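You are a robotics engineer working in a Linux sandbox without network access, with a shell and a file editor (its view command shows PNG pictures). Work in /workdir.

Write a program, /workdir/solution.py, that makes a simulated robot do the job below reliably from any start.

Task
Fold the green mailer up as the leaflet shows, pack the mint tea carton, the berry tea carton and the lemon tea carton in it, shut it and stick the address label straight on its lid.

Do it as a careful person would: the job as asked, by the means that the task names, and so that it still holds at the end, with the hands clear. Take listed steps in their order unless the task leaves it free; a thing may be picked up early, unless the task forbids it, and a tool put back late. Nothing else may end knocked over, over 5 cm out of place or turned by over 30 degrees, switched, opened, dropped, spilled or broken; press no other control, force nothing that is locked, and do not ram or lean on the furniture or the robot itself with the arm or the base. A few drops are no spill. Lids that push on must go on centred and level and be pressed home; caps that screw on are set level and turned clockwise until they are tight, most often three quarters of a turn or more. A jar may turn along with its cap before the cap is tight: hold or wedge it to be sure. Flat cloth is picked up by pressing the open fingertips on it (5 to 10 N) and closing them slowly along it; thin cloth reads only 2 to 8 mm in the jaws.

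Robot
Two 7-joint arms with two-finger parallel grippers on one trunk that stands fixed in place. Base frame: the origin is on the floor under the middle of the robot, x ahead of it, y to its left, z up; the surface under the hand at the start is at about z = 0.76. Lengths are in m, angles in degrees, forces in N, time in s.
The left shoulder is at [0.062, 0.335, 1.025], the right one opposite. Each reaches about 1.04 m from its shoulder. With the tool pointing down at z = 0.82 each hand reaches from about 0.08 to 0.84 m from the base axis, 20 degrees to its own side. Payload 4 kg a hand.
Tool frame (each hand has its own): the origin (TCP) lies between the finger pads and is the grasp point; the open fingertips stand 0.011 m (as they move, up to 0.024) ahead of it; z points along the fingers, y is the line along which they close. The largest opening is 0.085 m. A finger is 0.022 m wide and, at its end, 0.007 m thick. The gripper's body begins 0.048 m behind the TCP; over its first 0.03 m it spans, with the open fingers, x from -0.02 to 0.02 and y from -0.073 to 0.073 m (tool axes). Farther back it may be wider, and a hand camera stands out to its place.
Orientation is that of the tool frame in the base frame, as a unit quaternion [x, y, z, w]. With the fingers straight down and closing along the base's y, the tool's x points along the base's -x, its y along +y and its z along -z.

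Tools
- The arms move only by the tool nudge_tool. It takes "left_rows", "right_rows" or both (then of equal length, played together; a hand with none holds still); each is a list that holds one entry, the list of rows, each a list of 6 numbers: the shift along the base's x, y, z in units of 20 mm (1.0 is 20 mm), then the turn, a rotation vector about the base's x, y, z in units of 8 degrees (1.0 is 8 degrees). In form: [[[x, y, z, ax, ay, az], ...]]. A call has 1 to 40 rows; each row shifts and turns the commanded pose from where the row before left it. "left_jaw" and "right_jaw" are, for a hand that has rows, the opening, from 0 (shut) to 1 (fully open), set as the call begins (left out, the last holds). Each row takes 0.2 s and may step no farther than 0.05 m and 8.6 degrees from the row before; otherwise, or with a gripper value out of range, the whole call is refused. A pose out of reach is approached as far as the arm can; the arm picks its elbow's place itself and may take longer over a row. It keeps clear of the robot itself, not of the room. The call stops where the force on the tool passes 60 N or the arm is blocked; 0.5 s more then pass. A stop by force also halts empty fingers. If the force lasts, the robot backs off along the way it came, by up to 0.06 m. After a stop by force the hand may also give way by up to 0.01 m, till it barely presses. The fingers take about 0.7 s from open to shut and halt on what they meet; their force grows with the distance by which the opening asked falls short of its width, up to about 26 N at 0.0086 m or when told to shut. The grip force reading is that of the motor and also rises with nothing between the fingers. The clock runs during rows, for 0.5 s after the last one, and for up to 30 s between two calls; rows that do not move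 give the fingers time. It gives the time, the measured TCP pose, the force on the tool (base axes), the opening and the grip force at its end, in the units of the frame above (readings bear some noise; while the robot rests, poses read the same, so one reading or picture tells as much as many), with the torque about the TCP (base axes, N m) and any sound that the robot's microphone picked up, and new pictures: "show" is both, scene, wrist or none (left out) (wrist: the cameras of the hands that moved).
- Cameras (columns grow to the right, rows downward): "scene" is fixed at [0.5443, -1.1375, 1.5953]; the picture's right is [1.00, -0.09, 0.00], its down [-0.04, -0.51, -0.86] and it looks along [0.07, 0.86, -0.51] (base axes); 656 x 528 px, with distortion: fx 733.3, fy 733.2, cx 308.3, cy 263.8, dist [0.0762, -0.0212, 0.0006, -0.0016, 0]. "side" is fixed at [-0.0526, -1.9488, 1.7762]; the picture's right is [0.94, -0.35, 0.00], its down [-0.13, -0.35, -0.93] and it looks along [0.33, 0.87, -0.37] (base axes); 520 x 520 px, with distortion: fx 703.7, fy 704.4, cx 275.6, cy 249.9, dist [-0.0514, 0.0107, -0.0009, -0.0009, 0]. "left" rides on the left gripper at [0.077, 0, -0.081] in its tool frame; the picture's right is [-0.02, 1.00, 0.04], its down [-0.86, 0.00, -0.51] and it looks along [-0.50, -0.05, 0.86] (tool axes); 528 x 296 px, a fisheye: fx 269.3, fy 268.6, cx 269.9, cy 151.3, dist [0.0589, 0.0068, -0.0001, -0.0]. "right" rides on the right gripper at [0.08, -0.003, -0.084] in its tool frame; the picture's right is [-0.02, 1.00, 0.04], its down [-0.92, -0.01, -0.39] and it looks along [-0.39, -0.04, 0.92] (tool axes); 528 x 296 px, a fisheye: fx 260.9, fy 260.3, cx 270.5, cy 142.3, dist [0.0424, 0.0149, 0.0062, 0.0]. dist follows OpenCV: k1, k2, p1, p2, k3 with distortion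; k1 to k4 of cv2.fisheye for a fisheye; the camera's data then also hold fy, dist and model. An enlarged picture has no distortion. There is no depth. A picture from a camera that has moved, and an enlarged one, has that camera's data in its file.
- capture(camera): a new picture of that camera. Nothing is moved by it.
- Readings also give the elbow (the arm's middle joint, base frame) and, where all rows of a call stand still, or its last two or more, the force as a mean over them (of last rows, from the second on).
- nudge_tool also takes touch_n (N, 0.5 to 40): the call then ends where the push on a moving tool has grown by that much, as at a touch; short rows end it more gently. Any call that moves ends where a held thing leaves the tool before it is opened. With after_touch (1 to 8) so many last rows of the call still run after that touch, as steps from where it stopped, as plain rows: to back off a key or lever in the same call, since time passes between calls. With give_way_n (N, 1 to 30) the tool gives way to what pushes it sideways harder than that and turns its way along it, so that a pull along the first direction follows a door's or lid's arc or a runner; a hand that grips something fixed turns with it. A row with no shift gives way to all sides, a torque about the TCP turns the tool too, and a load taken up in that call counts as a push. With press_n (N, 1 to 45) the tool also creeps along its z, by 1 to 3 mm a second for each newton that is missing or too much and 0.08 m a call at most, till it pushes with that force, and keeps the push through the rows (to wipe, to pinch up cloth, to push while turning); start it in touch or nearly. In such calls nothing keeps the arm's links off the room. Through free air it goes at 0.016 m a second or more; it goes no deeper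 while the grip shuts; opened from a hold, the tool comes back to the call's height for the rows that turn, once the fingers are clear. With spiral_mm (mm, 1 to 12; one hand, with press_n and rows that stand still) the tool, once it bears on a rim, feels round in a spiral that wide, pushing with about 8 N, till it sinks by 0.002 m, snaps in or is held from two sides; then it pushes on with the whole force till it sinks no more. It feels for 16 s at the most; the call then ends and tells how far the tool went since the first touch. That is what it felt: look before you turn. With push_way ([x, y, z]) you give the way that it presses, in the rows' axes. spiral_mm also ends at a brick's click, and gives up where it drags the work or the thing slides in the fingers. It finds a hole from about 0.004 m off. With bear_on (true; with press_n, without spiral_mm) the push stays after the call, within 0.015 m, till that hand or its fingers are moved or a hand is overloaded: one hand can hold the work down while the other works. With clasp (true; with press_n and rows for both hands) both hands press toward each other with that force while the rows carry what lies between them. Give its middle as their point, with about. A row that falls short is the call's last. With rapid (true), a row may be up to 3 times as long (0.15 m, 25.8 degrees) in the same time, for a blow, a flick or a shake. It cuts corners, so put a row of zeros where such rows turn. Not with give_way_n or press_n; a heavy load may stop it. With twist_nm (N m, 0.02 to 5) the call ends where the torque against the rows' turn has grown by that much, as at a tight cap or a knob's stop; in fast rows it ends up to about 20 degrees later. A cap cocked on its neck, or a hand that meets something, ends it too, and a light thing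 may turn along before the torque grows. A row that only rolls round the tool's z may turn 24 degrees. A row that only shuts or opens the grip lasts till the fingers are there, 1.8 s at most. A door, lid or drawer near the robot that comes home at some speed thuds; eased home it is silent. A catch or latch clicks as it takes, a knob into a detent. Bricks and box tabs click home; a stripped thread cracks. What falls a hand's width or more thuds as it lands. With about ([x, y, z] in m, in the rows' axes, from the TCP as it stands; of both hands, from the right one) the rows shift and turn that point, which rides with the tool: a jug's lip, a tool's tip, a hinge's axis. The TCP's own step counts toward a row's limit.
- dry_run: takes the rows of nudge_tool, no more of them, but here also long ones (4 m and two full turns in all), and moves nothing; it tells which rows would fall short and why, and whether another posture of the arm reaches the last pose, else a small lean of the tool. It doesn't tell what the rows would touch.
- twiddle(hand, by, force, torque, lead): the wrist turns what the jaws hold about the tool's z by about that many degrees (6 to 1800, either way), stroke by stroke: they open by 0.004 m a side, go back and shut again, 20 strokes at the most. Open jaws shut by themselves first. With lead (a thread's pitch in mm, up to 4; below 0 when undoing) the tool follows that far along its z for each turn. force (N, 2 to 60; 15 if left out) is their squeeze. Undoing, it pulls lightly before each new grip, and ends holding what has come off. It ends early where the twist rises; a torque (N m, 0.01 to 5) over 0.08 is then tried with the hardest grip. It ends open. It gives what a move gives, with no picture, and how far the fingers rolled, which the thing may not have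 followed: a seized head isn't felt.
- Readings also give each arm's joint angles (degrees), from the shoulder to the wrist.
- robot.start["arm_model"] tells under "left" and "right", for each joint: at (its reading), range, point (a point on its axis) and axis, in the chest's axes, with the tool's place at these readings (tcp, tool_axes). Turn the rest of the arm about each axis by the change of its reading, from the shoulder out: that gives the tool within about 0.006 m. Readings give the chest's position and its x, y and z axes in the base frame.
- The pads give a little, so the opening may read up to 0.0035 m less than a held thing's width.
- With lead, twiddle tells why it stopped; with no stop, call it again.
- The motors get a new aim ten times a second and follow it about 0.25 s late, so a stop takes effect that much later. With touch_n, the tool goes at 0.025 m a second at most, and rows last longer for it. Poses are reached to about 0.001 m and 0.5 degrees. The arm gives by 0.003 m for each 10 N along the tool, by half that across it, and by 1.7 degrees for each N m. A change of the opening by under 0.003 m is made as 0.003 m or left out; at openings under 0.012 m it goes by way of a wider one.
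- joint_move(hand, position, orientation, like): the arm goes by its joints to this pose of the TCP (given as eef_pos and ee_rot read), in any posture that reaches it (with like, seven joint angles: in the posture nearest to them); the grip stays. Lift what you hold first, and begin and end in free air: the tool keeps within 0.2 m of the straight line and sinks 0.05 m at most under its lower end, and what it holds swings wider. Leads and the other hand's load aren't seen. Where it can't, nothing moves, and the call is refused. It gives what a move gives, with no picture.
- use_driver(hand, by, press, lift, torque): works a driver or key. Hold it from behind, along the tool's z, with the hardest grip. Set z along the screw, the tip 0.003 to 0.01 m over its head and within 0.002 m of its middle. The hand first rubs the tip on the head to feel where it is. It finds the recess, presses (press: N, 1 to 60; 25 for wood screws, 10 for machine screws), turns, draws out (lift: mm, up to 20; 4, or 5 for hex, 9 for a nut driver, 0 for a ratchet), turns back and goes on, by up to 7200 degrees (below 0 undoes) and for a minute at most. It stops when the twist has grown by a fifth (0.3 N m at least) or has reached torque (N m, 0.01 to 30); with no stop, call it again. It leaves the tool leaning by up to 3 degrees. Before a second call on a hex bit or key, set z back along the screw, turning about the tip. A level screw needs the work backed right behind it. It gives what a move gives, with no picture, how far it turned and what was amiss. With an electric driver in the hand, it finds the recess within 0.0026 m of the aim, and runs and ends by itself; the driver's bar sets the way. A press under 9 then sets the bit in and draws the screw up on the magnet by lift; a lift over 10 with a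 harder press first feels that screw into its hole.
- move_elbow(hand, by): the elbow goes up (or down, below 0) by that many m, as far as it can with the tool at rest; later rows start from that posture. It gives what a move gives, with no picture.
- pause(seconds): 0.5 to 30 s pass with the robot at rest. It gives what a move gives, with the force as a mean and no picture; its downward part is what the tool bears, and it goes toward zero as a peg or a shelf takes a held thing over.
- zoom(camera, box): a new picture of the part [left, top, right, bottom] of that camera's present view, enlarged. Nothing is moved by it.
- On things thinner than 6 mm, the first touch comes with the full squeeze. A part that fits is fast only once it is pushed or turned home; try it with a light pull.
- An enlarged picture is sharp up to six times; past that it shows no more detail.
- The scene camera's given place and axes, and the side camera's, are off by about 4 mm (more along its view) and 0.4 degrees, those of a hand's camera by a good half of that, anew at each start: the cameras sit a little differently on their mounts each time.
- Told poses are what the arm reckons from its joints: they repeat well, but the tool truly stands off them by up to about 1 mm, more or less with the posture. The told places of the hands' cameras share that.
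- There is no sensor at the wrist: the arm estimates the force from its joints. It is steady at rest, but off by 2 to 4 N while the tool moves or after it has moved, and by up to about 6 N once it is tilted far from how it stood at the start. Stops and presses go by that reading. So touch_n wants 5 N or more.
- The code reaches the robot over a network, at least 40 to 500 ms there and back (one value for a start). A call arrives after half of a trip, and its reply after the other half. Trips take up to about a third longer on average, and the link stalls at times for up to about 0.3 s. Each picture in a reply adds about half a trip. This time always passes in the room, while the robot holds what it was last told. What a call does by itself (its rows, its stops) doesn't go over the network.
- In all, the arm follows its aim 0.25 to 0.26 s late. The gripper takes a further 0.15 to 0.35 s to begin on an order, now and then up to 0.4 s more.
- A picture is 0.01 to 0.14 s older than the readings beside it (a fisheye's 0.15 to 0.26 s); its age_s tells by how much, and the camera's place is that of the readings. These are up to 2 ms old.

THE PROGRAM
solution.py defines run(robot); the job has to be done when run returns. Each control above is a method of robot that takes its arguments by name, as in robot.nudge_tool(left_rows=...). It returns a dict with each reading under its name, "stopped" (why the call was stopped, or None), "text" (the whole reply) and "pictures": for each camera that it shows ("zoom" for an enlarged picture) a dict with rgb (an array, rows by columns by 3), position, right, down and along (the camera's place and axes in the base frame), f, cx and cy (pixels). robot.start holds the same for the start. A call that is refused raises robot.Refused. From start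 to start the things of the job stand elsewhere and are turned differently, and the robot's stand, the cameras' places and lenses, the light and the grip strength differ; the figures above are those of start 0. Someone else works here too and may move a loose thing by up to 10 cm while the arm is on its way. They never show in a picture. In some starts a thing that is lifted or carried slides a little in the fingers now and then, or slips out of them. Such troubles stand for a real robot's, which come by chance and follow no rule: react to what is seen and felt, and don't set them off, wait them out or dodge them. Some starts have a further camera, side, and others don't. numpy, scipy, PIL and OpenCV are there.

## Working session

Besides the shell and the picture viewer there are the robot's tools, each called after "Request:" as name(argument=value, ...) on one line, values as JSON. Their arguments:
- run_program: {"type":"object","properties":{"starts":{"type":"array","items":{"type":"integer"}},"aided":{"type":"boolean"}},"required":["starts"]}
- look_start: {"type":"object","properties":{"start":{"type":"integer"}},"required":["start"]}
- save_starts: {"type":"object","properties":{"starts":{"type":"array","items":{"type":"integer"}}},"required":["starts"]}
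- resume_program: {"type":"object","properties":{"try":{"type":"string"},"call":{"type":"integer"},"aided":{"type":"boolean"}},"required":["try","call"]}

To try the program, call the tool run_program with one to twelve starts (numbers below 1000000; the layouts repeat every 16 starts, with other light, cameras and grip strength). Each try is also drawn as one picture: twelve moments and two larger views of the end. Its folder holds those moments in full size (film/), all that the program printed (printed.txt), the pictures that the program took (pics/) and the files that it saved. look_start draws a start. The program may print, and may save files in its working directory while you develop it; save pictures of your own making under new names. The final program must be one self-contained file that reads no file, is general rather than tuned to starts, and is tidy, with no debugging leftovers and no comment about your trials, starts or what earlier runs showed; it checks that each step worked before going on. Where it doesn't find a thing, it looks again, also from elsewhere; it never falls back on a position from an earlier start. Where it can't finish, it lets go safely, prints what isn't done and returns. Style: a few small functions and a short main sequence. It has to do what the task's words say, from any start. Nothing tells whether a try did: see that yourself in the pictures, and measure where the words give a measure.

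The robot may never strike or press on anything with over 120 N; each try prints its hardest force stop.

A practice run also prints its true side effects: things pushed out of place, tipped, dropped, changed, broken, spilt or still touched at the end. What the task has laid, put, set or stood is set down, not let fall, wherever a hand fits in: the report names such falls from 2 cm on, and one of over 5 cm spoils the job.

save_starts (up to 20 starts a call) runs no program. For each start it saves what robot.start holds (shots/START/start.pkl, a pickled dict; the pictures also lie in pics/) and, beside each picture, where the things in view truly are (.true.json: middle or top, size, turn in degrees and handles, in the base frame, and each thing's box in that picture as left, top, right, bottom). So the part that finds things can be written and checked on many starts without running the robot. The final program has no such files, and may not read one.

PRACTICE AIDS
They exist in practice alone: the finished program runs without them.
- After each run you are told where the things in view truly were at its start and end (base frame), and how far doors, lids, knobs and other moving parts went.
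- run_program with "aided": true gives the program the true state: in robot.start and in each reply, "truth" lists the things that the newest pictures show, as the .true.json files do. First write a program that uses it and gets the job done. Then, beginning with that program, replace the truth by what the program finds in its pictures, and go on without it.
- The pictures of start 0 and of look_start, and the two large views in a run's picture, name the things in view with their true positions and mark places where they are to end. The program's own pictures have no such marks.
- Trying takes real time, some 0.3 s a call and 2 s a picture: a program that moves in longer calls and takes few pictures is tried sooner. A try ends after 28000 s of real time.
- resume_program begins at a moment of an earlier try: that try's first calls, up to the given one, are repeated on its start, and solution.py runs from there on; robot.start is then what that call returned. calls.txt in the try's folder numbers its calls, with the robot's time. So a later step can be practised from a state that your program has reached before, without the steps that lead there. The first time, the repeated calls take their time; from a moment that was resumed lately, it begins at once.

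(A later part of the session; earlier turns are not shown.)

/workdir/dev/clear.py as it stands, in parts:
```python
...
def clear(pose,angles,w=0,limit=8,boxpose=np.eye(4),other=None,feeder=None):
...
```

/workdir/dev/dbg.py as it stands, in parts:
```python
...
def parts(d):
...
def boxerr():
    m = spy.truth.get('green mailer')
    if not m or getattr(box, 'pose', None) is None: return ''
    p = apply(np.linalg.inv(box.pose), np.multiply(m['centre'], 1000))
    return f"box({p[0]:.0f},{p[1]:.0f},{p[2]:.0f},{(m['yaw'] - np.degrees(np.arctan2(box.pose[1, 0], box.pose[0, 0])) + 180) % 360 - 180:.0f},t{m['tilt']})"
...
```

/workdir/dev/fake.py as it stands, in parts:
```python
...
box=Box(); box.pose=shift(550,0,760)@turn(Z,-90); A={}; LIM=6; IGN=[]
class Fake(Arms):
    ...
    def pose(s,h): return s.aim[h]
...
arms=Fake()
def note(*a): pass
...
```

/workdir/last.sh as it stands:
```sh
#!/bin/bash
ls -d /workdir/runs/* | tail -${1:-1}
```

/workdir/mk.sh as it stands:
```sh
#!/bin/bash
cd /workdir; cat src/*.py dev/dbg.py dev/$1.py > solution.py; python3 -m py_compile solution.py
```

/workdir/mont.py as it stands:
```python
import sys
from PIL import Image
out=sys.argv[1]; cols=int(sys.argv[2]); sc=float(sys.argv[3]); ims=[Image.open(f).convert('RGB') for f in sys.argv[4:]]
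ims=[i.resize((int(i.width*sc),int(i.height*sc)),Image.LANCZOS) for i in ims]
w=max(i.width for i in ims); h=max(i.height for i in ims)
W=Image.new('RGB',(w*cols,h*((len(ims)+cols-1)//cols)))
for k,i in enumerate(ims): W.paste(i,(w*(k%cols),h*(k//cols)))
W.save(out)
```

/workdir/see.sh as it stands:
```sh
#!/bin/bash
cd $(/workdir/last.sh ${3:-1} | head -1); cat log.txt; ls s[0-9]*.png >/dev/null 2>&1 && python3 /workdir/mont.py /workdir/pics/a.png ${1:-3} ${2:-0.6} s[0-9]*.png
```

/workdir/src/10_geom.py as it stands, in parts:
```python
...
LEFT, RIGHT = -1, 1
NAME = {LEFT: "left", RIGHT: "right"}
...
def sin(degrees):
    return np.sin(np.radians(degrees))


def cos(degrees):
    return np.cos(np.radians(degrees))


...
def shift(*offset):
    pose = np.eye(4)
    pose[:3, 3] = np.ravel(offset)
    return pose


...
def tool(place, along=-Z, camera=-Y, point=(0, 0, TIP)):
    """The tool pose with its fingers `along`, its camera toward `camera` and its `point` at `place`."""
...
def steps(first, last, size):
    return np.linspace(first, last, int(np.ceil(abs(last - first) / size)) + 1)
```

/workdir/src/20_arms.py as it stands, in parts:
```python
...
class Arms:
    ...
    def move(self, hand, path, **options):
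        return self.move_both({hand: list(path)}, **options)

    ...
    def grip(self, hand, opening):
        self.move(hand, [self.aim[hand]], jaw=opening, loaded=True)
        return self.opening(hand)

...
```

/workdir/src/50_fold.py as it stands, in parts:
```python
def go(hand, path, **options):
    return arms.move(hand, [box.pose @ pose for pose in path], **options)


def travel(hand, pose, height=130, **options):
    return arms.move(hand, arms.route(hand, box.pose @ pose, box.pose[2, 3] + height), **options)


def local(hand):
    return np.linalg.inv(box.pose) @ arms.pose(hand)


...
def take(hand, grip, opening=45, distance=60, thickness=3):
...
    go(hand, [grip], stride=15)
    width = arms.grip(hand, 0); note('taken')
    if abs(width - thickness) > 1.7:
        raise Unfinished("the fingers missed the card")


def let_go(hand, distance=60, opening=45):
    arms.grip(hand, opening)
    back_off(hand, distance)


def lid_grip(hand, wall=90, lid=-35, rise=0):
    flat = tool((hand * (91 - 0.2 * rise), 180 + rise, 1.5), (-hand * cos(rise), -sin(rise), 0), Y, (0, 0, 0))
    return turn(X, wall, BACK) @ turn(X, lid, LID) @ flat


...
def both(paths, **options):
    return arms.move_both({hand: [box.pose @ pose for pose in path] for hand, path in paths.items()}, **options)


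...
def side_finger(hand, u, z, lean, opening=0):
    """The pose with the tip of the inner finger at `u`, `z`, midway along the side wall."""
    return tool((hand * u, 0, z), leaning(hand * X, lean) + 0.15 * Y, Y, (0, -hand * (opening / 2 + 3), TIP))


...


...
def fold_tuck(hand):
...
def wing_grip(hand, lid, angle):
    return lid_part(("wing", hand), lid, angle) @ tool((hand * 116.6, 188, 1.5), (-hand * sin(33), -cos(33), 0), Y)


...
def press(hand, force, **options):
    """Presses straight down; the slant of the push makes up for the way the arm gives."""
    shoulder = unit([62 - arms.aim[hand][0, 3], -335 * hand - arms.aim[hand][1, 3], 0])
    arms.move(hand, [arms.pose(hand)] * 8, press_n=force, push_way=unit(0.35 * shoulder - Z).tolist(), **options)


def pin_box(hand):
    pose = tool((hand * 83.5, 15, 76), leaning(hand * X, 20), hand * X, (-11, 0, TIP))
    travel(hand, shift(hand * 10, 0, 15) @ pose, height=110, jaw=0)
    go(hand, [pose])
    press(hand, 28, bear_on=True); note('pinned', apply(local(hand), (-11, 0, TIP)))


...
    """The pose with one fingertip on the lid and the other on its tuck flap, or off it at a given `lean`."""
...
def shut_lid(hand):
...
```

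```bash
cd /workdir && cat src/50_fold.py
```

```text
def go(hand, path, **options):
    return arms.move(hand, [box.pose @ pose for pose in path], **options)


def travel(hand, pose, height=130, **options):
    return arms.move(hand, arms.route(hand, box.pose @ pose, box.pose[2, 3] + height), **options)


def local(hand):
    return np.linalg.inv(box.pose) @ arms.pose(hand)


def back_off(hand, distance=60, **options):
    arms.move(hand, [arms.pose(hand) @ shift(0, 0, -distance)], **options)


def rise(hand, distance=60, **options):
    arms.move(hand, [shift(0, 0, distance) @ arms.pose(hand)], **options)


def hold_down(hand, u, v, force=35):
    pose = tool((u, v, 6), leaning((hand, 0, 0), 28), Y, (0, 6.5 * hand, TIP))
    travel(hand, pose @ shift(0, 0, -30), jaw=0)
    go(hand, [pose])
    press(hand, force, bear_on=True)


def lift_front_edge(hand):
    """Lifts the flat front wall a little, by the friction of a fingertip on its cut edge."""
    corner = (0, 6.5 * hand, TIP)
    at = lambda place: tool(place, -Z, -hand * X, corner)
    start = np.array([hand * 25, -128.5, 0])
    travel(hand, at(start + 7 * Z), jaw=0)
    go(hand, [at(start - 5 * Z)], stride=1, touch_n=6)
    start[2] = apply(local(hand), corner)[2] + 0.5
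    go(hand, [at(start + Y)] * 2)
    go(hand, [at(start + 18 * Y)], stride=1, touch_n=6)
    start[1] = apply(local(hand), corner)[1] + 5.5
    note('touch', start)
    go(hand, [at(start)] + [at(apply(turn(-X, a, FRONT), start)) for a in range(45)], loaded=True)
    note('lifted')
    go(hand, [shift(0, -28, 8) @ local(hand)], loaded=True)
    note('let go')


def push_front_wall(hand, top=140):
    def at(angle, radius=52):
        place = apply(turn(-X, angle, FRONT), (hand * 25, -54 - radius, 0))
        return tool(place, leaning(-Y, np.interp(angle, [40, 110], [45, 15])), -hand * X, (0, 6.5 * hand, TIP))
    go(hand, [at(14, 100)] + [at(a, r) for a, r in ((13, 80), (18, 62))] + [at(a) for a in steps(30, 120, 10)], stride=10); note('120')
    go(hand, [at(a) for a in steps(122, top + 8, 2)], touch_n=15); note('over')
    arms.wait(8); note('held')
    go(hand, [at(a) for a in steps(125, 55, 10)] + [at(55, 95)]); note('free')


def front_grip(hand, angle=88, lean=40):
    flat = tool((hand * 42, -54 - 55, 1.5), (-hand * sin(lean), cos(lean), 0), -hand * X, (0, 0, 0))
    return turn(-X, angle, FRONT) @ flat


def take(hand, grip, opening=45, distance=60, thickness=3):
    travel(hand, grip @ shift(0, 0, -distance), height=195, jaw=opening)
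    go(hand, [grip], stride=15)
    width = arms.grip(hand, 0); note('taken')
    if abs(width - thickness) > 1.7:
        raise Unfinished("the fingers missed the card")


def let_go(hand, distance=60, opening=45):
    arms.grip(hand, opening)
    back_off(hand, distance)


def lid_grip(hand, wall=90, lid=-35, rise=0):
    flat = tool((hand * (91 - 0.2 * rise), 180 + rise, 1.5), (-hand * cos(rise), -sin(rise), 0), Y, (0, 0, 0))
    return turn(X, wall, BACK) @ turn(X, lid, LID) @ flat


def rolled(hand, angle, reach=232):
    """The blank tipped up on the side of `hand`, about the end of its other side."""
    return turn(-hand * Y, angle, (-hand * reach, 0, 0))


def both(paths, **options):
    return arms.move_both({hand: [box.pose @ pose for pose in path] for hand, path in paths.items()}, **options)


def fold_back_wall(hand):
    def chain(roll, sag, wall, lid, front):
        return {hand: rolled(hand, roll) @ turn(-X, sag, FRONT) @ lid_grip(hand, wall, lid), -hand: rolled(hand, roll) @ front_grip(-hand, front)}

    def follow(first, last, count, **options):
        poses = [chain(*state) for state in np.linspace(first, last, count)]
        return both({side: [pose[side] for pose in poses] for side in NAME}, **options)

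    up, half, upright, over, rest = (24, 10.5, 1, 1, 88), (0, 0, 62, -20, 92), (0, 0, 115, -35, 80), (0, 0, 150, -62, 72), (0, 0, 85, -35, 88)
    go(-hand, [rolled(hand, a) @ front_grip(-hand) for a in steps(0, 24, 3)]); note('rolled')
    travel(hand, chain(*up)[hand] @ shift(0, 0, -90), jaw=70); note('beside')
    go(hand, [chain(*up)[hand]], stride=15)
    arms.grip(hand, 0); note('lid held')
    bent = (17, 4, 35, -20, 100)
    follow(up, bent, 8); note('bent')
    follow(bent, half, 12); note('half')
    follow(half, upright, 14); note('upright')
    follow(upright, over, 16, touch_n=15); note('over', arms.force(hand))
    arms.wait(8)
    follow(upright, rest, 8); note('rest')
    box.pose = shift(520, 0, box.pose[2, 3]) @ turn(Z, -90)
    both({side: [pose] for side, pose in chain(*rest).items()}, stride=8)
    leave_lid(hand); note('alone')


def bear_down(hand, depth=5):
    arms.move(hand, [shift(0, 0, -12) @ arms.pose(hand)], stride=1, touch_n=6)
    arms.move(hand, [shift(0, 0, -depth) @ arms.pose(hand)]); note('borne', arms.force(hand))


def ear_grip(hand, wall, rise, angle):
    way, lean = (-1, -15) if wall == "front" else (1, 32)
    flat = tool((hand * (125.5 - way * 1.5), way * 96, 1.5), (-hand * sin(lean), -way * cos(lean), 0), -way * hand * X)
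    return panel_poses({wall: rise, (wall + " ear", hand): angle})[wall + " ear", hand] @ flat


def fold_ear(hand, wall, rise):
    take(hand, ear_grip(hand, wall, rise, 0), 40)
    go(hand, [ear_grip(hand, wall, rise, a) for a in steps(0, 90, 8)]); note('90')
    go(hand, [ear_grip(hand, wall, rise, a) for a in steps(90, 153, 8)]); note('ear')
    arms.wait(6)
    go(hand, [ear_grip(hand, wall, rise, a) for a in steps(150, 90, 8)])
    let_go(hand, opening=30); note('free')


def swap(hand):
    """Hands the front wall over to `hand`."""
    take(hand, front_grip(hand))
    let_go(-hand)
    park(-hand)


def park(hand):
    travel(hand, tool((hand * 290, -60, 190), leaning(hand * X, 15), Y), height=190)


def fold_ears():
    for hand in NAME:
        fold_ear(hand, "front", 88)
        fold_ear(hand, "back", 72)
        if hand == LEFT:
            swap(LEFT)


def side_finger(hand, u, z, lean, opening=0):
    """The pose with the tip of the inner finger at `u`, `z`, midway along the side wall."""
    return tool((hand * u, 0, z), leaning(hand * X, lean) + 0.15 * Y, Y, (0, -hand * (opening / 2 + 3), TIP))


def side_sweep(hand):
    """Carries the side wall's far end up along its arc."""
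    return [side_finger(hand, 88 + 122 * cos(a), 122 * sin(a), np.interp(a, [36, 84], [45, 25])) for a in steps(36, 84, 8)]


def raise_side(hand):
    tipping = [rolled(hand, a, 88.2) @ front_grip(-hand) for a in steps(0, 21, 4)]
    sweep = side_sweep(hand)
    travel(hand, side_finger(hand, 250, 100, 45), height=150, jaw=0)
    go(-hand, tipping); note('tipped')
    go(hand, [side_finger(hand, 220, 85, 45), sweep[0]], stride=10); note('tipped')
    go(-hand, tipping[::-1]); note('level')
    go(hand, sweep, stride=8); note('up')
    arms.wait(6)
    go(hand, sweep[::-1], stride=12); note('free')
    back_off(hand, 40)


def raise_sides():
    raise_side(RIGHT)
    swap(RIGHT)
    raise_side(LEFT)


def square_up(hand):
    take(hand, lid_grip(hand, 70, -26), 70, 50)
    go(hand, [lid_grip(hand, *s) for s in np.linspace((70, -26), (89, -35), 6)]); note('square')
    bear_down(hand)
    let_go(-hand); note('alone')


def leave_lid(hand):
    arms.grip(hand, 70)
    here = arms.pose(hand)
    arms.move(hand, [here @ shift(0, 0, -40), here @ shift(110, 0, -40)])


def roll_in(hand):
    at = lambda *p: side_finger(hand, *p, 62)
    sweep = side_sweep(hand)
    travel(hand, sweep[0] @ shift(0, 0, -40), height=170, jaw=0)
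    go(hand, sweep, stride=10); note('up')
    arms.grip(hand, 62); note('open')
    go(hand, [at(*p) for p in [(52, 105, 22), (42, 88, 20), (39, 72, 20), (42, 55, 15), (46, 38, 6), (50.8, 22, 0)]], stride=6); note('down')
    lock_tabs(hand)


def lock_tabs(hand):
    arms.grip(hand, 0); note('pinched')
    arms.move(hand, [arms.pose(hand)] * 10, press_n=38, push_way=[0, 0, -1]); note('pressed')
    arms.grip(hand, 20)
    go(hand, [side_finger(hand, 50.8, 30, 0, 62)])
    arms.grip(hand, 0); note('again')


def roll_in_sides():
    square_up(LEFT)
    roll_in(RIGHT)
    leave_lid(LEFT)
    roll_in(LEFT)


def wall_grip(hand):
    return tool((hand * 84.8, -24, 64), leaning(-Y, 38), Y, (0, 0, 0))


def lid_part(name, lid=-8, angle=0):
    return panel_poses({"back": 90, name: angle, "lid": lid})[name]


def stick(hand, place, normal, lean=30):
    """A shut hand, leaning to its own side, whose tip touches a face of the card at `place`."""
    along = leaning(hand * X, lean)
    return tool(place, along, Y, (-11 * np.clip(3 * normal[1], -1, 1), 0, TIP))


def on_card(hand, frame, v):
    return stick(hand, apply(frame, (hand * 25, v, 0)), -frame[:3, 2])


def fold_tuck(hand):
    at = lambda angle: on_card(hand, lid_part("tuck", angle=angle), 272)
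    travel(hand, shift(0, 30, 0) @ at(0), height=260, jaw=0)
    go(hand, [shift(0, 8, 0) @ at(0)] + [at(a) for a in steps(30, 104, 10)], stride=8); note('tuck')
    arms.wait(6)
    go(hand, [at(a) for a in steps(104, 35, 15)]); note('free')
    go(hand, [shift(0, 0, 35) @ local(hand), shift(hand * 60, -120, 35) @ local(hand)])


def wing_grip(hand, lid, angle):
    return lid_part(("wing", hand), lid, angle) @ tool((hand * 116.6, 188, 1.5), (-hand * sin(33), -cos(33), 0), Y)


def fold_flaps():
    take(LEFT, lid_grip(LEFT, 90, -32, 20), 70, 70)
    fold_flaps2()


def fold_flaps2():
    let_go(RIGHT, 80)
    go(LEFT, [lid_grip(LEFT, 90, a, 20) for a in steps(-32, -8, 6)]); note('lid')
    fold_tuck(RIGHT)
    take(RIGHT, wing_grip(RIGHT, -8, 0), distance=40)
    let_go(LEFT, 80)
    take(LEFT, wing_grip(LEFT, -8, 0), distance=40)
    for states in (np.linspace((-8, 0), (0, 91), 12), np.linspace((0, 91), (44, 91), 8)):
        both({hand: [wing_grip(hand, *state) for state in states] for hand in NAME}); note('wings')
    arms.wait(6)
    arms.move_both({hand: [arms.aim[hand]] * 5 for hand in NAME}, jaw=18, loaded=True); note('open')
    arms.move_both({hand: [arms.aim[hand] @ shift(0, 0, -45), shift(0, -hand * 10, 60) @ arms.aim[hand] @ shift(0, 0, -45)] for hand in NAME}); note('free')


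def press(hand, force, **options):
    """Presses straight down; the slant of the push makes up for the way the arm gives."""
    shoulder = unit([62 - arms.aim[hand][0, 3], -335 * hand - arms.aim[hand][1, 3], 0])
    arms.move(hand, [arms.pose(hand)] * 8, press_n=force, push_way=unit(0.35 * shoulder - Z).tolist(), **options)


def pin_box(hand):
    pose = tool((hand * 83.5, 15, 76), leaning(hand * X, 20), hand * X, (-11, 0, TIP))
    travel(hand, shift(hand * 10, 0, 15) @ pose, height=110, jaw=0)
    go(hand, [pose])
    press(hand, 28, bear_on=True); note('pinned', apply(local(hand), (-11, 0, TIP)))


def astride(hand, lid, tuck, lean=None, opening=50):
    """The pose with one fingertip on the lid and the other on its tuck flap, or off it at a given `lean`."""
    on_flap = 37 * np.array([cos(tuck), sin(tuck)])
    slant = np.degrees(np.arcsin(on_flap[1] / opening))
    on_lid = apply(lid_part("lid", lid), (0, 228.5 + on_flap[0] - opening * cos(slant), 0))
    along = leaning(-Y, lid - 90 + slant if lean is None else lean) - 0.45 * hand * X
    return tool(on_lid, along, hand * X, (11, -hand * opening / 2, fingertip(opening)))


def shut_lid(hand):
    travel(hand, astride(hand, 15, 48, -22), height=210, jaw=50)
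    for state in [(28, 52), (40, 62), (44, 85), (46, 100), (48, 111), (56, 112), (66, 112)]:
        go(hand, [astride(hand, *state)], stride=5); note(state)
    go(hand, [astride(hand, a, 113, np.interp(a, [66, 76], [30, -5])) for a in steps(66, 88, 2)], stride=4); note('down')
    press(hand, 20, bear_on=True); note('pressed')
    arms.wait(6)
    rise(hand, 90); note('free')
```

```bash
cd /workdir && cat dev/dbg.py dev/x1.py dev/x2.py dev/fake.py dev/clear.py; cat /tmp/t.py
```

```text
import pickle, time, sys
from PIL import Image
np.set_printoptions(precision=1, suppress=True, linewidth=200)
LOG = open('log.txt', 'w')
SHORT = {'front wall': 'F', 'back wall': 'B', 'lid': 'lid', 'tuck flap': 'tuck'}
for _s in ('left', 'right'):
    for _a, _b in (('front ear', 'fe'), ('back ear', 'be'), ('outer wall', 'o'), ('wall top', 't'), ('inner wall', 'i'), ('lid wing', 'w')):
        SHORT[_s + ' ' + _a] = _s[0].upper() + _b
N0 = 0
class Spy:
    def __init__(s, robot):
        s.r = robot; s.start = robot.start; s.Refused = robot.Refused; s.n = N0; s.last = robot.start; s.hand = 'right'
        s.truth = {t['name']: t for t in robot.start.get('truth', [])}; s.cams = dict(robot.start.get('pictures') or {})
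    def __getattr__(s, name):
        def call(**kw):
            r = getattr(s.r, name)(**kw); s.n += 1
            if 'truth' in r: s.truth = {t['name']: t for t in r['truth']}
            if 'clock' in r: s.last = r
            for h in ('left', 'right'):
                if h + '_rows' in kw: s.hand = h
            if name not in ('zoom', 'capture'):
                extra = [l[:150] for l in r['text'].split('\n') if not l.startswith(('left_', 'right_', 'left j', 'right j', 'chest', 'clock')) and 'as much as was asked' not in l]
                if extra: log('   !', s.n, name, extra)
            return r
        return call
def log(*a): print(*a, file=LOG, flush=True)
def parts(d):
    return ' '.join(f"{SHORT.get(k[13:], k)}={t['now']:.0f}" for k, t in sorted(d.items()) if 'now' in t and abs(t['now']) > 1.5 and not ('ear' in k and abs(t['now'] - 89.5) < 2))
def boxerr():
    m = spy.truth.get('green mailer')
    if not m or getattr(box, 'pose', None) is None: return ''
    p = apply(np.linalg.inv(box.pose), np.multiply(m['centre'], 1000))
    return f"box({p[0]:.0f},{p[1]:.0f},{p[2]:.0f},{(m['yaw'] - np.degrees(np.arctan2(box.pose[1, 0], box.pose[0, 0])) + 180) % 360 - 180:.0f},t{m['tilt']})"
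def note(*a):
    h = spy.hand; r = spy.last
    R = box.pose[:3, :3] if getattr(box, 'pose', None) is not None else np.eye(3)
    k = LEFT if h == 'left' else RIGHT
    e = R.T @ (arms.pose(k) - arms.aim[k])[:3, 3]
    f = lambda v: '(' + ','.join(f'{x:.0f}' for x in v) + ')'
    log(f"#{spy.n} {r['clock']:.0f}s", *a, h[0], 'F' + f(R.T @ r[h + '_contact_force']), 'e' + f(e), f"w{r[h + '_gripper_width'] * 1000:.1f}", boxerr(), parts(spy.truth))
    if np.linalg.norm(r[h + '_contact_force'][:2]) > LIMIT: raise Unfinished('force')
    m = spy.truth.get('green mailer')
    if m and a and a[0] not in FREE and np.linalg.norm(apply(np.linalg.inv(box.pose), np.multiply(m['centre'], 1000))) > 10: raise Unfinished('box off')
FREE = ['rolled', 'beside', 'lid held', 'bent', 'half', 'tipped', 'locate']
LIMIT = 11
def keep(name, p):
    Image.fromarray(p['rgb']).save(name + '.png'); pickle.dump((p, {k: v for k, v in spy.last.items() if k != 'pictures'}, spy.truth), open(name + '.pkl', 'wb'))
def snap(name, size=380, at=(0, 20, 80), cam='scene', world=None):
    pic = spy.cams.get(cam) or spy.capture(camera=cam)['pictures'][cam]
    spy.cams[cam] = pic
    P = (apply(box.pose, at) if world is None else np.asarray(world)) / 1000; d = P - pic['position']; z = d @ pic['along']
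    c = np.array([pic['cx'] + pic['f'] * (d @ pic['right']) / z, pic['cy'] + pic['f'] * (d @ pic['down']) / z]); h = size / 2000 * pic['f'] / z
    H, W = pic['rgb'].shape[:2]; hw = h * W / H
    r = spy.zoom(camera=cam, box=[int(max(0, c[0] - hw)), int(max(0, c[1] - h)), int(min(W, c[0] + hw)), int(min(H, c[1] + h))])
    im = r['pictures']['zoom']['rgb'].copy(); cv2.putText(im, f'{spy.n} {name}', (5, 25), 0, 0.9, (255, 0, 0), 2)
    Image.fromarray(im).save(f's{spy.n:03d}_{name}.png')
    allparts()
def allparts(cams=None):
    d = {}; cams = cams or ('scene', 'left' if spy.hand == 'right' else 'right', spy.hand)
    for c in cams:
        spy.capture(camera=c); d.update(spy.truth)
    ALL.update(d); log('      all:', parts(d))
ALL = {}
class Box: pose = None
def true_pose():
    m = spy.truth['green mailer']
    ax = [t['axis'] for k, t in spy.truth.items() if k.endswith('right outer wall')]
    return shift(m['centre'][0] * 1000, m['centre'][1] * 1000, m['foot_top_z'][0] * 1000) @ turn(Z, m['yaw'])
def setup(robot):
    global spy, arms, box
    spy = Spy(robot); arms = Arms(spy); box = Box()
    if 'green mailer' not in spy.truth: spy.capture(camera='scene')
    box.pose = true_pose()

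def run(robot):
    import traceback
    setup(robot)
    try: main()
    except Exception:
        log(traceback.format_exc().strip().split('\n')[-1], [f.name + str(f.lineno) for f in traceback.extract_tb(sys.exc_info()[2])]); snap('fail')
    hush()
def hush():
    try: spy.r.zoom(camera='scene', box=[0, 0, 40, 32])
    except Exception: pass

def locate(hand=None):
    allparts(); note('locate'); z = box.pose[2, 3]; box.pose = true_pose(); box.pose[2, 3] = z
def main():
    hold_down(LEFT, 0, 35)
    lift_front_edge(RIGHT)
    push_front_wall(RIGHT)
    rise(LEFT, 150); go(LEFT, [shift(-280, -50, 120) @ local(LEFT)]); locate()
    take(RIGHT, front_grip(RIGHT))
    fold_back_wall(LEFT)
    fold_ears()
    raise_side(LEFT)
    swap(RIGHT)
    raise_side(RIGHT); snap('sides')
N0 = 137
LIMIT = 20
def main():
    z = box.pose[2, 3]; box.pose = shift(520, 0, z) @ turn(Z, -90); note('start')
    fold_flaps2()
    pin_box(RIGHT)
    shut_lid(LEFT)
    rise(RIGHT, 150); note('free')
    for i in range(3): arms.wait(20); allparts()
"""offline run of the fold code with a kinematic fake robot; prints clearances along all paths"""
exec(open('/workdir/dev/clear.py').read()); exec(open('/workdir/src/50_fold.py').read())
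class Box: pass
box=Box(); box.pose=shift(550,0,760)@turn(Z,-90); A={}; LIM=6; IGN=[]
class Fake(Arms):
    def __init__(s): s.aim={h:tool((400,-250*h,1050),camera=-X) for h in NAME}; s.w={h:0 for h in NAME}
    def pose(s,h): return s.aim[h]
    def force(s,h): return np.zeros(3)
    def opening(s,h): return s.w[h]
    def wait(s,t): pass
    def move_both(s,paths,stride=30,jaw=None,**o):
        import inspect
        who=[f.function+':'+str(f.lineno) for f in inspect.stack()[1:6] if f.function not in('move','go','both','grip','<module>')][:2]
        for h,p in paths.items():
            if jaw is not None: s.w[h]=jaw
            last=None; I=np.linalg.inv(box.pose); worst={}
            for q in p:
                n=int(np.linalg.norm(q[:3,3]-s.aim[h][:3,3])/12)+1
                for t in np.arange(1,n+1)/n:
                    P=q.copy(); P[:3,3]=s.aim[h][:3,3]*(1-t)+q[:3,3]*t
                    r=clear(I@P,A,s.w[h],LIM,other=(I@s.aim[-h],s.w[-h]),feeder=240 if h>0 else None)
                    d=np.linalg.norm(apply(P,(0,0,-309))-[62,-335*h,1025])
                    if not 265<d<715: r+=f', reach:{min(d-245,735-d):.0f}(d{d:.0f})'
                    wv=apply(P,(0,0,-309))-[62,-335*h,1025]; al=np.degrees(np.arccos(np.clip((d*d+314**2-421**2)/(2*d*314),-1,1)))
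                    j6=np.degrees(np.arccos(wv@P[:3,2]/d))-al
                    if j6>95: r+=f', j6:{117-j6:.0f}(j{j6:.0f})'
                    for e in filter(None,r.split(', ')):
                        k,v=e.split(':'); x=float(v.split('(')[0])
                        if x<worst.get(k,(99,))[0]: worst[k]=(x,v+str(apply(I@P,(0,0,24))))
                s.aim[h]=q
            if worst: print(NAME[h][0],*who,{k:v[1] for k,v in worst.items()})
arms=Fake()
def note(*a): pass
snap=locate=allparts=note
import glob
for f in ['10_geom','20_arms','30_model']: exec(open(f'/workdir/src/{f}.py').read())
np.set_printoptions(precision=0,suppress=True)
def prism(poly,x0,x1,d=2.5):
    poly=np.array(poly,float); P=[]
    for a,b in zip(poly,np.roll(poly,-1,0)):
        for t in np.linspace(0,1,int(np.linalg.norm(b-a)/d)+2):
            for x in steps(x0,x1,d*2): P.append([x,*(a+(b-a)*t)])
    lo,hi=poly.min(0),poly.max(0)
    for y in steps(lo[0],hi[0],d*1.5):
        for z in steps(lo[1],hi[1],d*1.5):
            if cv2.pointPolygonTest(poly.astype(np.float32),(y,z),False)>0: P+=[[x0,y,z],[x1,y,z]]
    return np.array(P)
def bx(x0,x1,y,z0,z1): return prism([(-y,z0),(y,z0),(y,z1),(-y,z1)],x0,x1,3)
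def cyl(r,z0,z1): return np.array([[r*cos(a),r*sin(a),z] for a in range(0,360,6) for z in steps(z0,z1,4)])
_c={}
def gripper(w):
    if w in _c: return _c[w]
    h=w/2; dz=np.interp(w,[0,30,51,70,85],[0,-0.5,-3,-8,-13]); k=np.interp(w,[0,50,85],[62,69,73])
    f={'pad':prism([(h,-13+dz),(h+6.5,-13+dz),(h+6.5,24+dz),(h,24+dz)],-11,11),
       'finger':prism([(h+6.5,-15+dz),(h+13,-15+dz),(h+13,17+dz),(h+6.5,17+dz)],-7,7),
       'knuckle':prism([(h+4,-13+dz),(h+13,-13+dz),(h+28,-21+dz),(h+33,-24+dz),(k,-65+dz),(k-7,-80+dz),(37,-103),(10,-103),(10,-55)],-14,14),
       'link':prism([(h+2,-20+dz),(h+16,-20+dz),(24,-80),(6,-80)],-19.5,19.5)}
    g={n:np.vstack([p,p*[1,-1,1]]) for n,p in f.items()}
    g.update(palm=bx(-20,20,30,-103,-48),body=np.vstack([cyl(37.5,-150,-103),cyl(46,-330,-150)]),camera=bx(64,98,17,-116,-82),smallbox=bx(-60,-37,20,-130,-92),vision=bx(30,77,48,-170,-135))
    _c[w]=g; return g
def polydist(P,poly):
    a=np.array(poly,float); b=np.roll(a,-1,0); d=b-a
    t=np.clip(((P[:,None]-a)*d).sum(-1)/((d*d).sum(-1)+1e-9),0,1); D=np.linalg.norm(P[:,None]-a-t[...,None]*d,axis=-1).min(1)
    cr=((a[:,1]>P[:,None,1])!=(b[:,1]>P[:,None,1]))&(P[:,None,0]<a[:,0]+d[:,0]*(P[:,None,1]-a[:,1])/(d[:,1]+1e-12))
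    return np.where(cr.sum(1)%2,-D,D)
def nm(n): return n if isinstance(n,str) else 'LxR'[n[1]+1]+' '+n[0]
def clear(pose,angles,w=0,limit=8,boxpose=np.eye(4),other=None,feeder=None):
    out={}
    def rec(k,d,part):
        if d<min(limit,out.get(k,(99,))[0]): out[k]=(d,part)
    for part,pts in gripper(w).items():
        W=apply(pose,pts); rec('table',W[:,2].min(),part)
        if feeder: rec('feeder',np.maximum(feeder-W[:,0],W[:,2]-76).min(),part)
        for n,T in panel_poses(angles).items():
            Q=apply(np.linalg.inv(boxpose@T),W); h=np.abs(Q[:,2]-1.5)-1.5; m=h<limit
            if not m.any(): continue
            d=polydist(Q[m,:2],PANELS[n][3]); hh=h[m]
            rec(nm(n),np.where(hh<0.3,d,np.hypot(np.maximum(d,0),hh)).min(),part)
        if other:
            from scipy.spatial import cKDTree
            key=other[0].tobytes()
            if key not in _c: _c[key]=cKDTree(apply(other[0],np.vstack(list(gripper(other[1]).values()))[::3]))
            rec("OTHER",_c[key].query(W[::3],distance_upper_bound=40)[0].min()-15,part)
    return ', '.join(f'{k}:{d:.0f}({p})' for k,(d,p) in out.items())
exec(open('/workdir/dev/fake.py').read())
box.pose[0,3]=520
Fake.grip=lambda s,h,o:(s.w.__setitem__(h,max(o,3)),np.nan)[1]
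A.update({'front':86,'back':88,'lid':-30}); A.update({(w,h):90 for w in('front ear','back ear','outer','top','inner') for h in NAME})
for h in NAME: arms.aim[h]=box.pose@side_finger(h,50.8,30,0,62)
def after(name,f):
    g=globals()[name]
    def w(hand,*a): g(hand,*a); A.update(f(hand,*a))
    globals()[name]=w
after('fold_tuck',lambda h:{'tuck':59})
let_go(LEFT,80); fold_flaps(); A.update({'lid':35,('wing',1):88,('wing',-1):88}); pin_box(RIGHT); shut_lid(LEFT)
for l,a in ((-16,45),(0,91),(44,91)):
    A.update({'lid':l,('wing',1):a,('wing',-1):a}); print(l,clear(wing_grip(1,l,a),A,18,12,other=(wing_grip(-1,l,a),18)))
```

```bash
cd /workdir && ./see.sh 3 0.6; ls runs | tail -10; cat dev/cam.py
```

```text
#137 400s start r F(-2,-1,-1) e(0,0,0) w9.2 box(-3,1,2,0,t0) B=89 F=89 Lt=84 lid=-31 Ri=98 Ro=90 Rt=82
#140 406s lid l F(2,-1,-2) e(-0,1,-0) w3.2 box(-2,1,2,0,t0) Lt=84 lid=-9 Ri=97 Ro=90 Rt=82
#142 413s tuck r F(-3,4,2) e(-0,-0,2) w0.0 box(-3,-3,2,-2,t0) B=91 Li=96 Lw=2 Lo=90 Lt=84 lid=-9 Rt=82 tuck=106
#144 422s free r F(-3,2,-2) e(0,0,-2) w0.0 box(-2,1,2,0,t0) B=91 Li=96 Lo=90 Lt=84 lid=-9 Rt=82 tuck=62
#148 432s taken r F(-4,2,-0) e(0,-1,-0) w2.9 box(-2,0,2,0,t0) B=91 Li=96 Lo=90 Lt=84 lid=-9 Rt=82 tuck=62
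#153 442s taken l F(-0,-1,-1) e(-1,1,1) w2.9 box(-2,0,2,0,t0) Li=96 Lo=90 Lt=84 lid=-9 Ro=90 Rt=82 tuck=62
#154 447s wings r F(-2,0,1) e(1,-0,1) w3.2 box(1,1,2,1,t0) Li=96 Lw=90 Lo=90 Lt=84 Ri=97 Rw=91 Ro=90 Rt=82 tuck=62
#155 453s wings r F(-2,1,-0) e(-1,1,-1) w3.2 box(-1,3,2,0,t0) Li=96 Lw=91 Lo=90 Lt=84 Ri=97 Rw=91 Ro=90 Rt=82 tuck=62
#157 462s open r F(-3,1,0) e(-1,1,-1) w17.9 box(-1,3,2,0,t0) F=90 Li=96 Lw=53 Lo=90 Lt=84 Ri=97 Rw=52 Ro=90 Rt=82
   ! 158 nudge_tool ['right hand out of reach, approached as far as the arm can: row 1 (row 1: joint 6, 7 at its end (1 is at the shoulder); short by 0.022 m and 0.0 degree']
<run_path>.Unfinished: a hand could not reach its place ['run572', 'main586', 'fold_flaps2462', 'move_both127']
      all: Li=96 Lw=53 Lo=90 Lt=84 Ri=97 Rw=52 Ro=90 Rt=82
024_start4
025_start4
026_start4
027_start4
028_start4
029_start4
030_start4
031_start4
032_start4
033_start4
import numpy as np, cv2
def project(pic, pts):
    pts=np.asarray(pts,float)
    d=pts-np.asarray(pic['position'])
    x,y,z=d@np.asarray(pic['right']),d@np.asarray(pic['down']),d@np.asarray(pic['along'])
    k=pic.get('dist'); model=pic.get('model')
    if model=='fisheye':
        r=np.hypot(x,y)+1e-12; t=np.arctan2(r,z)
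        s=t*(1+k[0]*t**2+k[1]*t**4+k[2]*t**6+k[3]*t**8)/r
        a,b=x*s,y*s
    else:
        z=np.maximum(z,1e-6); a,b=x/z,y/z
        if k is not None and len(k):
            r2=a*a+b*b; g=1+k[0]*r2+k[1]*r2**2+k[4]*r2**3
            a,b=a*g+2*k[2]*a*b+k[3]*(r2+2*a*a), b*g+k[2]*(r2+2*b*b)+2*k[3]*a*b
    return np.stack([pic['f']*a+pic['cx'],pic.get('fy',pic['f'])*b+pic['cy']],-1)
def rect(pic,o,eu,ev,ur,vr,res):
    us=np.arange(ur[0],ur[1],res); vs=np.arange(vr[1],vr[0],-res)
    U,V=np.meshgrid(us,vs)
    P=np.asarray(o)+U[...,None]*np.asarray(eu)+V[...,None]*np.asarray(ev)
    px=project(pic,P).astype(np.float32)
    return cv2.remap(pic['rgb'],px[...,0],px[...,1],cv2.INTER_CUBIC)
def grid(im,ur,vr,res,step=0.01,lab=0.02):
    im=im.copy(); ov=im.copy()
    for u in np.arange(np.ceil(ur[0]/step),ur[1]/step)*step:
        x=int(round((u-ur[0])/res)); cv2.line(ov,(x,0),(x,im.shape[0]),(255,255,255),1)
    for v in np.arange(np.ceil(vr[0]/step),vr[1]/step)*step:
        y=int(round((vr[1]-v)/res)); cv2.line(ov,(0,y),(im.shape[1],y),(255,255,255),1)
    im=cv2.addWeighted(im,.75,ov,.25,0)
    for u in np.arange(np.ceil(ur[0]/lab),ur[1]/lab)*lab:
        x=int(round((u-ur[0])/res)); cv2.putText(im,str(int(round(u*1000))),(x-8,12),0,.4,(255,0,0),1)
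    for v in np.arange(np.ceil(vr[0]/lab),vr[1]/lab)*lab:
        y=int(round((vr[1]-v)/res)); cv2.putText(im,str(int(round(v*1000))),(0,y+4),0,.4,(255,0,0),1)
    return im
```

```bash
cd /workdir && python3 - <<'E'
import re
s=open('src/50_fold.py').read()
a=s.index('def wing_grip'); b=s.index('def press(')
s=s[:a]+'''def wing_grip(hand, lid, angle, lean=20):
    return lid_part(("wing", hand), lid, angle) @ tool((hand * 116.6, 192, 1.5), (-hand * sin(lean), -cos(lean), 0), -hand * X)


def fold_flaps():
    take(LEFT, lid_grip(LEFT, 90, -32, 20), 70, 70)
    fold_flaps2()


def leave_wing(hand):
    arms.grip(hand, 18)
    back = arms.aim[hand] @ shift(0, 0, -32)
    arms.move(hand, [back, shift(0, -hand * 10, 50) @ back]); note('free')


def fold_flaps2():
    let_go(RIGHT, 80)
    box.pose = shift(30, 0, 0) @ box.pose
    go(LEFT, [lid_grip(LEFT, 90, a, 20) for a in steps(-32, -8, 6)], stride=8); note('lid')
    fold_tuck(RIGHT)
    take(RIGHT, wing_grip(RIGHT, -8, 0), distance=40)
    let_go(LEFT, 80)
    take(LEFT, wing_grip(LEFT, -8, 0), distance=40)
    for states in (np.linspace((-8, 0), (0, 91), 12), np.linspace((0, 91), (47, 91), 8)):
        both({hand: [wing_grip(hand, *state) for state in states] for hand in NAME}); note('wings')
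    leave_wing(LEFT)
    travel(LEFT, astride(LEFT, 44, 55), height=230, jaw=50)
    go(LEFT, [astride(LEFT, 46, 70)], stride=5); note('astride')
    leave_wing(RIGHT)


'''+s[b:]
s=s.replace("steps(30, 104, 10)], stride=8); note('tuck')","steps(30, 85, 10)], stride=8); note('tuck')").replace("steps(104, 35, 15)","steps(85, 25, 15)")
s=s.replace("""    travel(hand, astride(hand, 15, 48, -22), height=210, jaw=50)
    for state in [(28, 52), (40, 62), (44, 85), (46, 100), (48, 111), (56, 112), (66, 112)]:""","""    for state in [(46, 85), (47, 100), (48, 111), (56, 112), (66, 112)]:""")
open('src/50_fold.py','w').write(s)
E
cat > /tmp/t.py <<'E'
exec(open('/workdir/dev/fake.py').read())
box.pose[0,3]=520
Fake.grip=lambda s,h,o:(s.w.__setitem__(h,max(o,3)),np.nan)[1]
A.update({'front':86,'back':88,'lid':-8}); A.update({(w,h):90 for w in('front ear','back ear','outer','top','inner') for h in NAME})
for h in NAME: arms.aim[h]=box.pose@side_finger(h,50.8,30,0,62)
arms.aim[LEFT]=box.pose@lid_grip(LEFT,90,-8,20)
def after(name,f):
    g=globals()[name]
    def w(hand,*a): g(hand,*a); A.update(f(hand,*a))
    globals()[name]=w
def before(name,f):
    g=globals()[name]
    def w(hand,*a): A.update(f(hand,*a)); g(hand,*a)
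    globals()[name]=w
after('fold_tuck',lambda h:{'tuck':48})
before('leave_wing',lambda h:{'lid':47,('wing',1):88,('wing',-1):88})
fold_flaps2(); pin_box(RIGHT); shut_lid(LEFT)
for l,a in ((-8,0),(-4,45),(0,91),(47,91)):
    A.update({'lid':l,('wing',1):a,('wing',-1):a}); print(l,clear(wing_grip(1,l,a),A,18,12,other=(wing_grip(-1,l,a),18)))
E
python3 /tmp/t.py
```

```text
r back_off:16 let_go:73 {'lid': '-10(camera)[85. -2. 41.]', 'tuck': '-5(camera)[85. -2. 41.]', 'R wing': '-5(camera)[85. -2. 41.]'}
l fold_flaps2:266 {'L wing': '-28(knuckle)[-64.  51. 136.]', 'lid': '-17(pad)[-64.  61. 134.]'}
r travel:8 fold_tuck:241 {'tuck': '0(pad)[ 37.  82. 238.]'}
r fold_tuck:242 w:9 {'tuck': '-22(pad)[ 25.  74. 216.]'}
r fold_tuck:244 w:9 {'tuck': '1(pad)[ 25.  68. 217.]'}
r fold_tuck:245 w:9 {'tuck': '4(pad)[ 25.  68. 229.]'}
l fold_flaps2:272 {'L wing': '-14(pad)[-117.   64.  139.]'}
r fold_flaps2:272 {'R wing': '-14(pad)[117.  64. 139.]'}
l leave_wing:260 w:13 {'L wing': '5(pad)[-76. -34.  92.]', 'tuck': '-13(finger)[-82. -54. 130.]'}
l travel:8 fold_flaps2:274 {'lid': '-15(pad)[ 11. -30. 139.]', 'tuck': '-26(pad)[ 11. -30. 139.]'}
l fold_flaps2:275 {'lid': '-23(pad)[ 11. -30. 130.]', 'tuck': '-26(pad)[ 11. -30. 130.]'}
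r leave_wing:260 w:13 {'R wing': '5(pad)[ 76. -34.  92.]', 'tuck': '-13(finger)[ 82. -54. 130.]'}
r travel:8 pin_box:287 {'tuck': '1(finger)[ 88. -44. 141.]', 'R wing': '3(pad)[ 94. -22. 119.]'}
r pin_box:288 {'R outer': '4(pad)[94. 15. 72.]', 'R top': '3(pad)[94. 15. 72.]', 'R wing': '4(pad)[94. 15. 72.]'}
r press:282 pin_box:289 {'R outer': '4(pad)[94. 15. 72.]', 'R top': '3(pad)[94. 15. 72.]', 'R wing': '4(pad)[94. 15. 72.]'}
l shut_lid:303 {'lid': '-30(pad)[ 11. -25. 124.]', 'tuck': '-30(pad)[ 11. -25. 124.]'}
l shut_lid:303 {'lid': '-40(pad)[ 11. -18. 116.]', 'tuck': '-31(pad)[ 11. -18. 116.]'}
l shut_lid:303 {'lid': '-50(pad)[ 11. -12. 110.]', 'tuck': '-32(knuckle)[ 11. -12. 110.]'}
l shut_lid:303 {'lid': '-50(pad)[ 11. -13. 105.]', 'tuck': '-32(link)[ 11. -17. 100.]'}
l shut_lid:303 {'lid': '-45(finger)[ 11. -17.  94.]', 'tuck': '-32(palm)[ 11. -21.  87.]'}
l shut_lid:304 {'lid': '-52(knuckle)[ 11. -26.  77.]', 'front': '3(finger)[ 11. -19.  83.]', 'tuck': '-32(link)[ 11. -23.  86.]'}
l press:282 shut_lid:305 {'lid': '-52(knuckle)[ 11. -26.  77.]', 'tuck': '-31(knuckle)[ 11. -26.  77.]'}
l rise:20 shut_lid:307 {'lid': '-46(finger)[ 11. -26.  88.]', 'tuck': '-32(link)[ 11. -26.  99.]'}
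-8 R wing:2(pad)
-4 R wing:4(pad)
0 R wing:7(pad), tuck:6(palm), OTHER:6(knuckle)
47 R front ear:12(pad), R outer:8(pad), R top:7(pad), R inner:8(pad), R wing:7(pad), tuck:4(palm), OTHER:6(knuckle)
```

```bash
cd /workdir && python3 - <<'E'
s=open('src/50_fold.py').read()
s=s.replace("""    back = arms.aim[hand] @ shift(0, 0, -32)
    arms.move(hand, [back, shift(0, -hand * 10, 50) @ back]); note('free')""","""    go(hand, [shift(0, -36, 0) @ local(hand), shift(hand * 70, -36, 10) @ local(hand)]); note('free')""")
open('src/50_fold.py','w').write(s)
s=open('dev/dbg.py').read()
s=s.replace("""boxerr(), parts(spy.truth))
""","""boxerr(), parts(spy.truth), joints())
""")
s=s.replace("def note(*a):","""JR = np.array([[-175, 175], [-126, 126], [-175, 175], [2, 145], [-175, 175], [-117, 117], [-175, 175]])
def joints():
    out = ''
    for h in ('left', 'right'):
        q = np.array(spy.last[h + '_joint angles']); m = np.minimum(q - JR[:, 0], JR[:, 1] - q)
        out += ''.join(f' {h[0]}j{i + 1}={q[i]:.0f}' for i in np.where(m < 10)[0])
    return out
def note(*a):""")
open('dev/dbg.py','w').write(s)
E
python3 /tmp/t.py | grep leave; python3 -c "
import pickle; print(pickle.load(open('shots/0/start.pkl','rb')).keys())"; ./mk.sh x2
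```

```text
l leave_wing:259 w:13 {'L wing': '5(pad)[-76. -33.  88.]', 'reach': '-16(d229)[-146.  -60.   98.]'}
r leave_wing:259 w:13 {'R wing': '5(pad)[ 76. -33.  88.]', 'reach': '-16(d229)[146. -60.  98.]'}
dict_keys(['stopped', 'text', 'clock', 'left_eef_pos', 'left_ee_rot', 'left_contact_force', 'left_torque', 'left_gripper_width', 'left_grasp_force', 'left_joint angles', 'left_elbow', 'right_eef_pos', 'right_ee_rot', 'right_contact_force', 'right_torque', 'right_gripper_width', 'right_grasp_force', 'right_joint angles', 'right_elbow', 'chest position', 'chest axes', 'pictures', 'arm_model'])
```

```bash
cd /workdir && python3 - <<'E'
s=open('src/50_fold.py').read()
s=s.replace("shift(hand * 70, -36, 10) @ local(hand)","shift(hand * 28, -36, 0) @ local(hand)").replace("height=230, jaw=50","height=195, jaw=50")
open('src/50_fold.py','w').write(s)
E
python3 /tmp/t.py | grep -E "leave|reach|j6|OTHER"; ./mk.sh x2
```

```text
l leave_wing:259 w:13 {'L wing': '5(pad)[-76. -33.  88.]'}
l travel:8 fold_flaps2:273 {'reach': '18(d263)[-104.  -60.  121.]', 'tuck': '-26(pad)[ 11. -30. 139.]', 'lid': '-15(pad)[ 11. -30. 139.]'}
r leave_wing:259 w:13 {'R wing': '5(pad)[ 76. -33.  88.]'}
r travel:8 pin_box:286 {'reach': '20(d265)[104. -60. 101.]', 'tuck': '0(knuckle)[104. -30.  92.]'}
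0 R wing:7(pad), tuck:6(palm), OTHER:6(knuckle)
47 R front ear:12(pad), R outer:8(pad), R top:7(pad), R inner:8(pad), R wing:7(pad), tuck:4(palm), OTHER:6(knuckle)
```

Request:
resume_program(try="026_start4", call=137, aided=true)

```text
start 4: the program ran to its end; ended at 562 s after 50 calls; force stops 0; side effects: none; picture: runs/034_start4/film.png
truly, at the start (base frame, m): green mailer middle [0.508, -0.015, 0.769], turned -87.0 degrees; mint tea carton middle [0.686, 0.309, 0.784], turned -83.0 degrees; green mailer inside top [0.512, -0.014, 0.77], turned -87.0 degrees; berry tea carton middle [0.533, 0.317, 0.784], turned 121.0 degrees; lemon tea carton middle [0.619, 0.327, 0.784], turned 86.0 degrees; address label middle [0.482, -0.356, 0.843], turned -75.0 degrees; green mailer right front ear middle [0.427, -0.127, 0.769], turned to -0.0 degrees (shut 90.0, open 0.0); green mailer right outer wall middle [0.514, -0.137, 0.769], turned to -0.0 degrees (shut 90.0, open 0.0); green mailer right wall top middle [0.516, -0.174, 0.769], turned to 0.0 degrees (shut 90.0, open 0.0); green mailer left inner wall middle [0.499, 0.182, 0.769], turned to 0.0 degrees (shut 90.0, open 0.0); green mailer front wall middle [0.421, -0.019, 0.769], turned to 0.0 degrees (shut 90.0, open 0.0); green mailer right inner wall middle [0.517, -0.211, 0.769], turned to 0.0 degrees (shut 90.0, open 0.0); green mailer left wall top middle [0.501, 0.145, 0.769], turned to 0.0 degrees (shut 90.0, open 0.0); tea carton board middle [0.606, 0.322, 0.771], turned 88.0 degrees; green mailer right back ear middle [0.6, -0.119, 0.769], turned to 0.0 degrees (shut 90.0, open 0.0); green mailer left outer wall middle [0.503, 0.108, 0.769], turned to -0.0 degrees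 (shut 90.0, open 0.0)
truly, at the end (base frame, m): green mailer middle [0.556, 0.0, 0.769], turned -91.0 degrees; mint tea carton middle [0.686, 0.309, 0.784], turned -83.0 degrees; berry tea carton middle [0.533, 0.317, 0.784], turned 121.0 degrees; lemon tea carton middle [0.619, 0.327, 0.784], turned 86.0 degrees; address label middle [0.482, -0.356, 0.843], turned -75.0 degrees; green mailer lid middle [0.557, 0.0, 0.844], turned to 80.7 degrees (shut 90.0, open 0.0); green mailer tuck flap middle [0.505, 0.001, 0.821], turned to 98.0 degrees (shut 90.0, open 0.0); green mailer front wall middle [0.502, 0.001, 0.802], turned to 90.2 degrees (shut 90.0, open 0.0); green mailer left wall top middle [0.558, 0.085, 0.837], turned to 83.5 degrees (shut 90.0, open 0.0); green mailer left lid wing middle [0.555, 0.078, 0.819], turned to 88.9 degrees (shut 90.0, open 0.0); green mailer right wall top middle [0.554, -0.085, 0.837], turned to 83.0 degrees (shut 90.0, open 0.0); green mailer right lid wing middle [0.552, -0.078, 0.819], turned to 88.2 degrees (shut 90.0, open 0.0); green mailer left front ear middle [0.528, 0.086, 0.801], turned to 89.5 degrees (shut 90.0, open 0.0); green mailer left inner wall middle [0.558, 0.082, 0.804], turned to 95.9 degrees (shut 90.0, open 0.0); green mailer left outer wall middle [0.558, 0.089, 0.803], turned to 89.6 degrees (shut 90.0, open 0.0); green mailer back wall middle [0.609, -0.001, 0.803], turned to 90.9 degrees (shut 90.0, open 0.0)
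truly, parts that move: green mailer right front ear turns from 90 (shut) to 0 (open) degrees: -0 at the start, -0 to -0 on the way, -0 at the end; green mailer right outer wall turns from 90 (shut) to 0 (open) degrees: -0 at the start, -0 to 89.9 on the way, 89.8 at the end; green mailer right wall top turns from 90 (shut) to 0 (open) degrees: 0 at the start, 0 to 83 on the way, 83 at the end; green mailer left inner wall turns from 90 (shut) to 0 (open) degrees: 0 at the start, 0 to 95.9 on the way, 95.9 at the end; green mailer front wall turns from 90 (shut) to 0 (open) degrees: 0 at the start, 0 to 91.1 on the way, 90.2 at the end; green mailer right inner wall turns from 90 (shut) to 0 (open) degrees: 0 at the start, 0 to 98.3 on the way, 97.2 at the end; green mailer left wall top turns from 90 (shut) to 0 (open) degrees: 0 at the start, 0 to 83.5 on the way, 83.5 at the end; green mailer right back ear turns from 90 (shut) to 0 (open) degrees: 0 at the start, 0 to 89.5 on the way, 89.5 at the end
```

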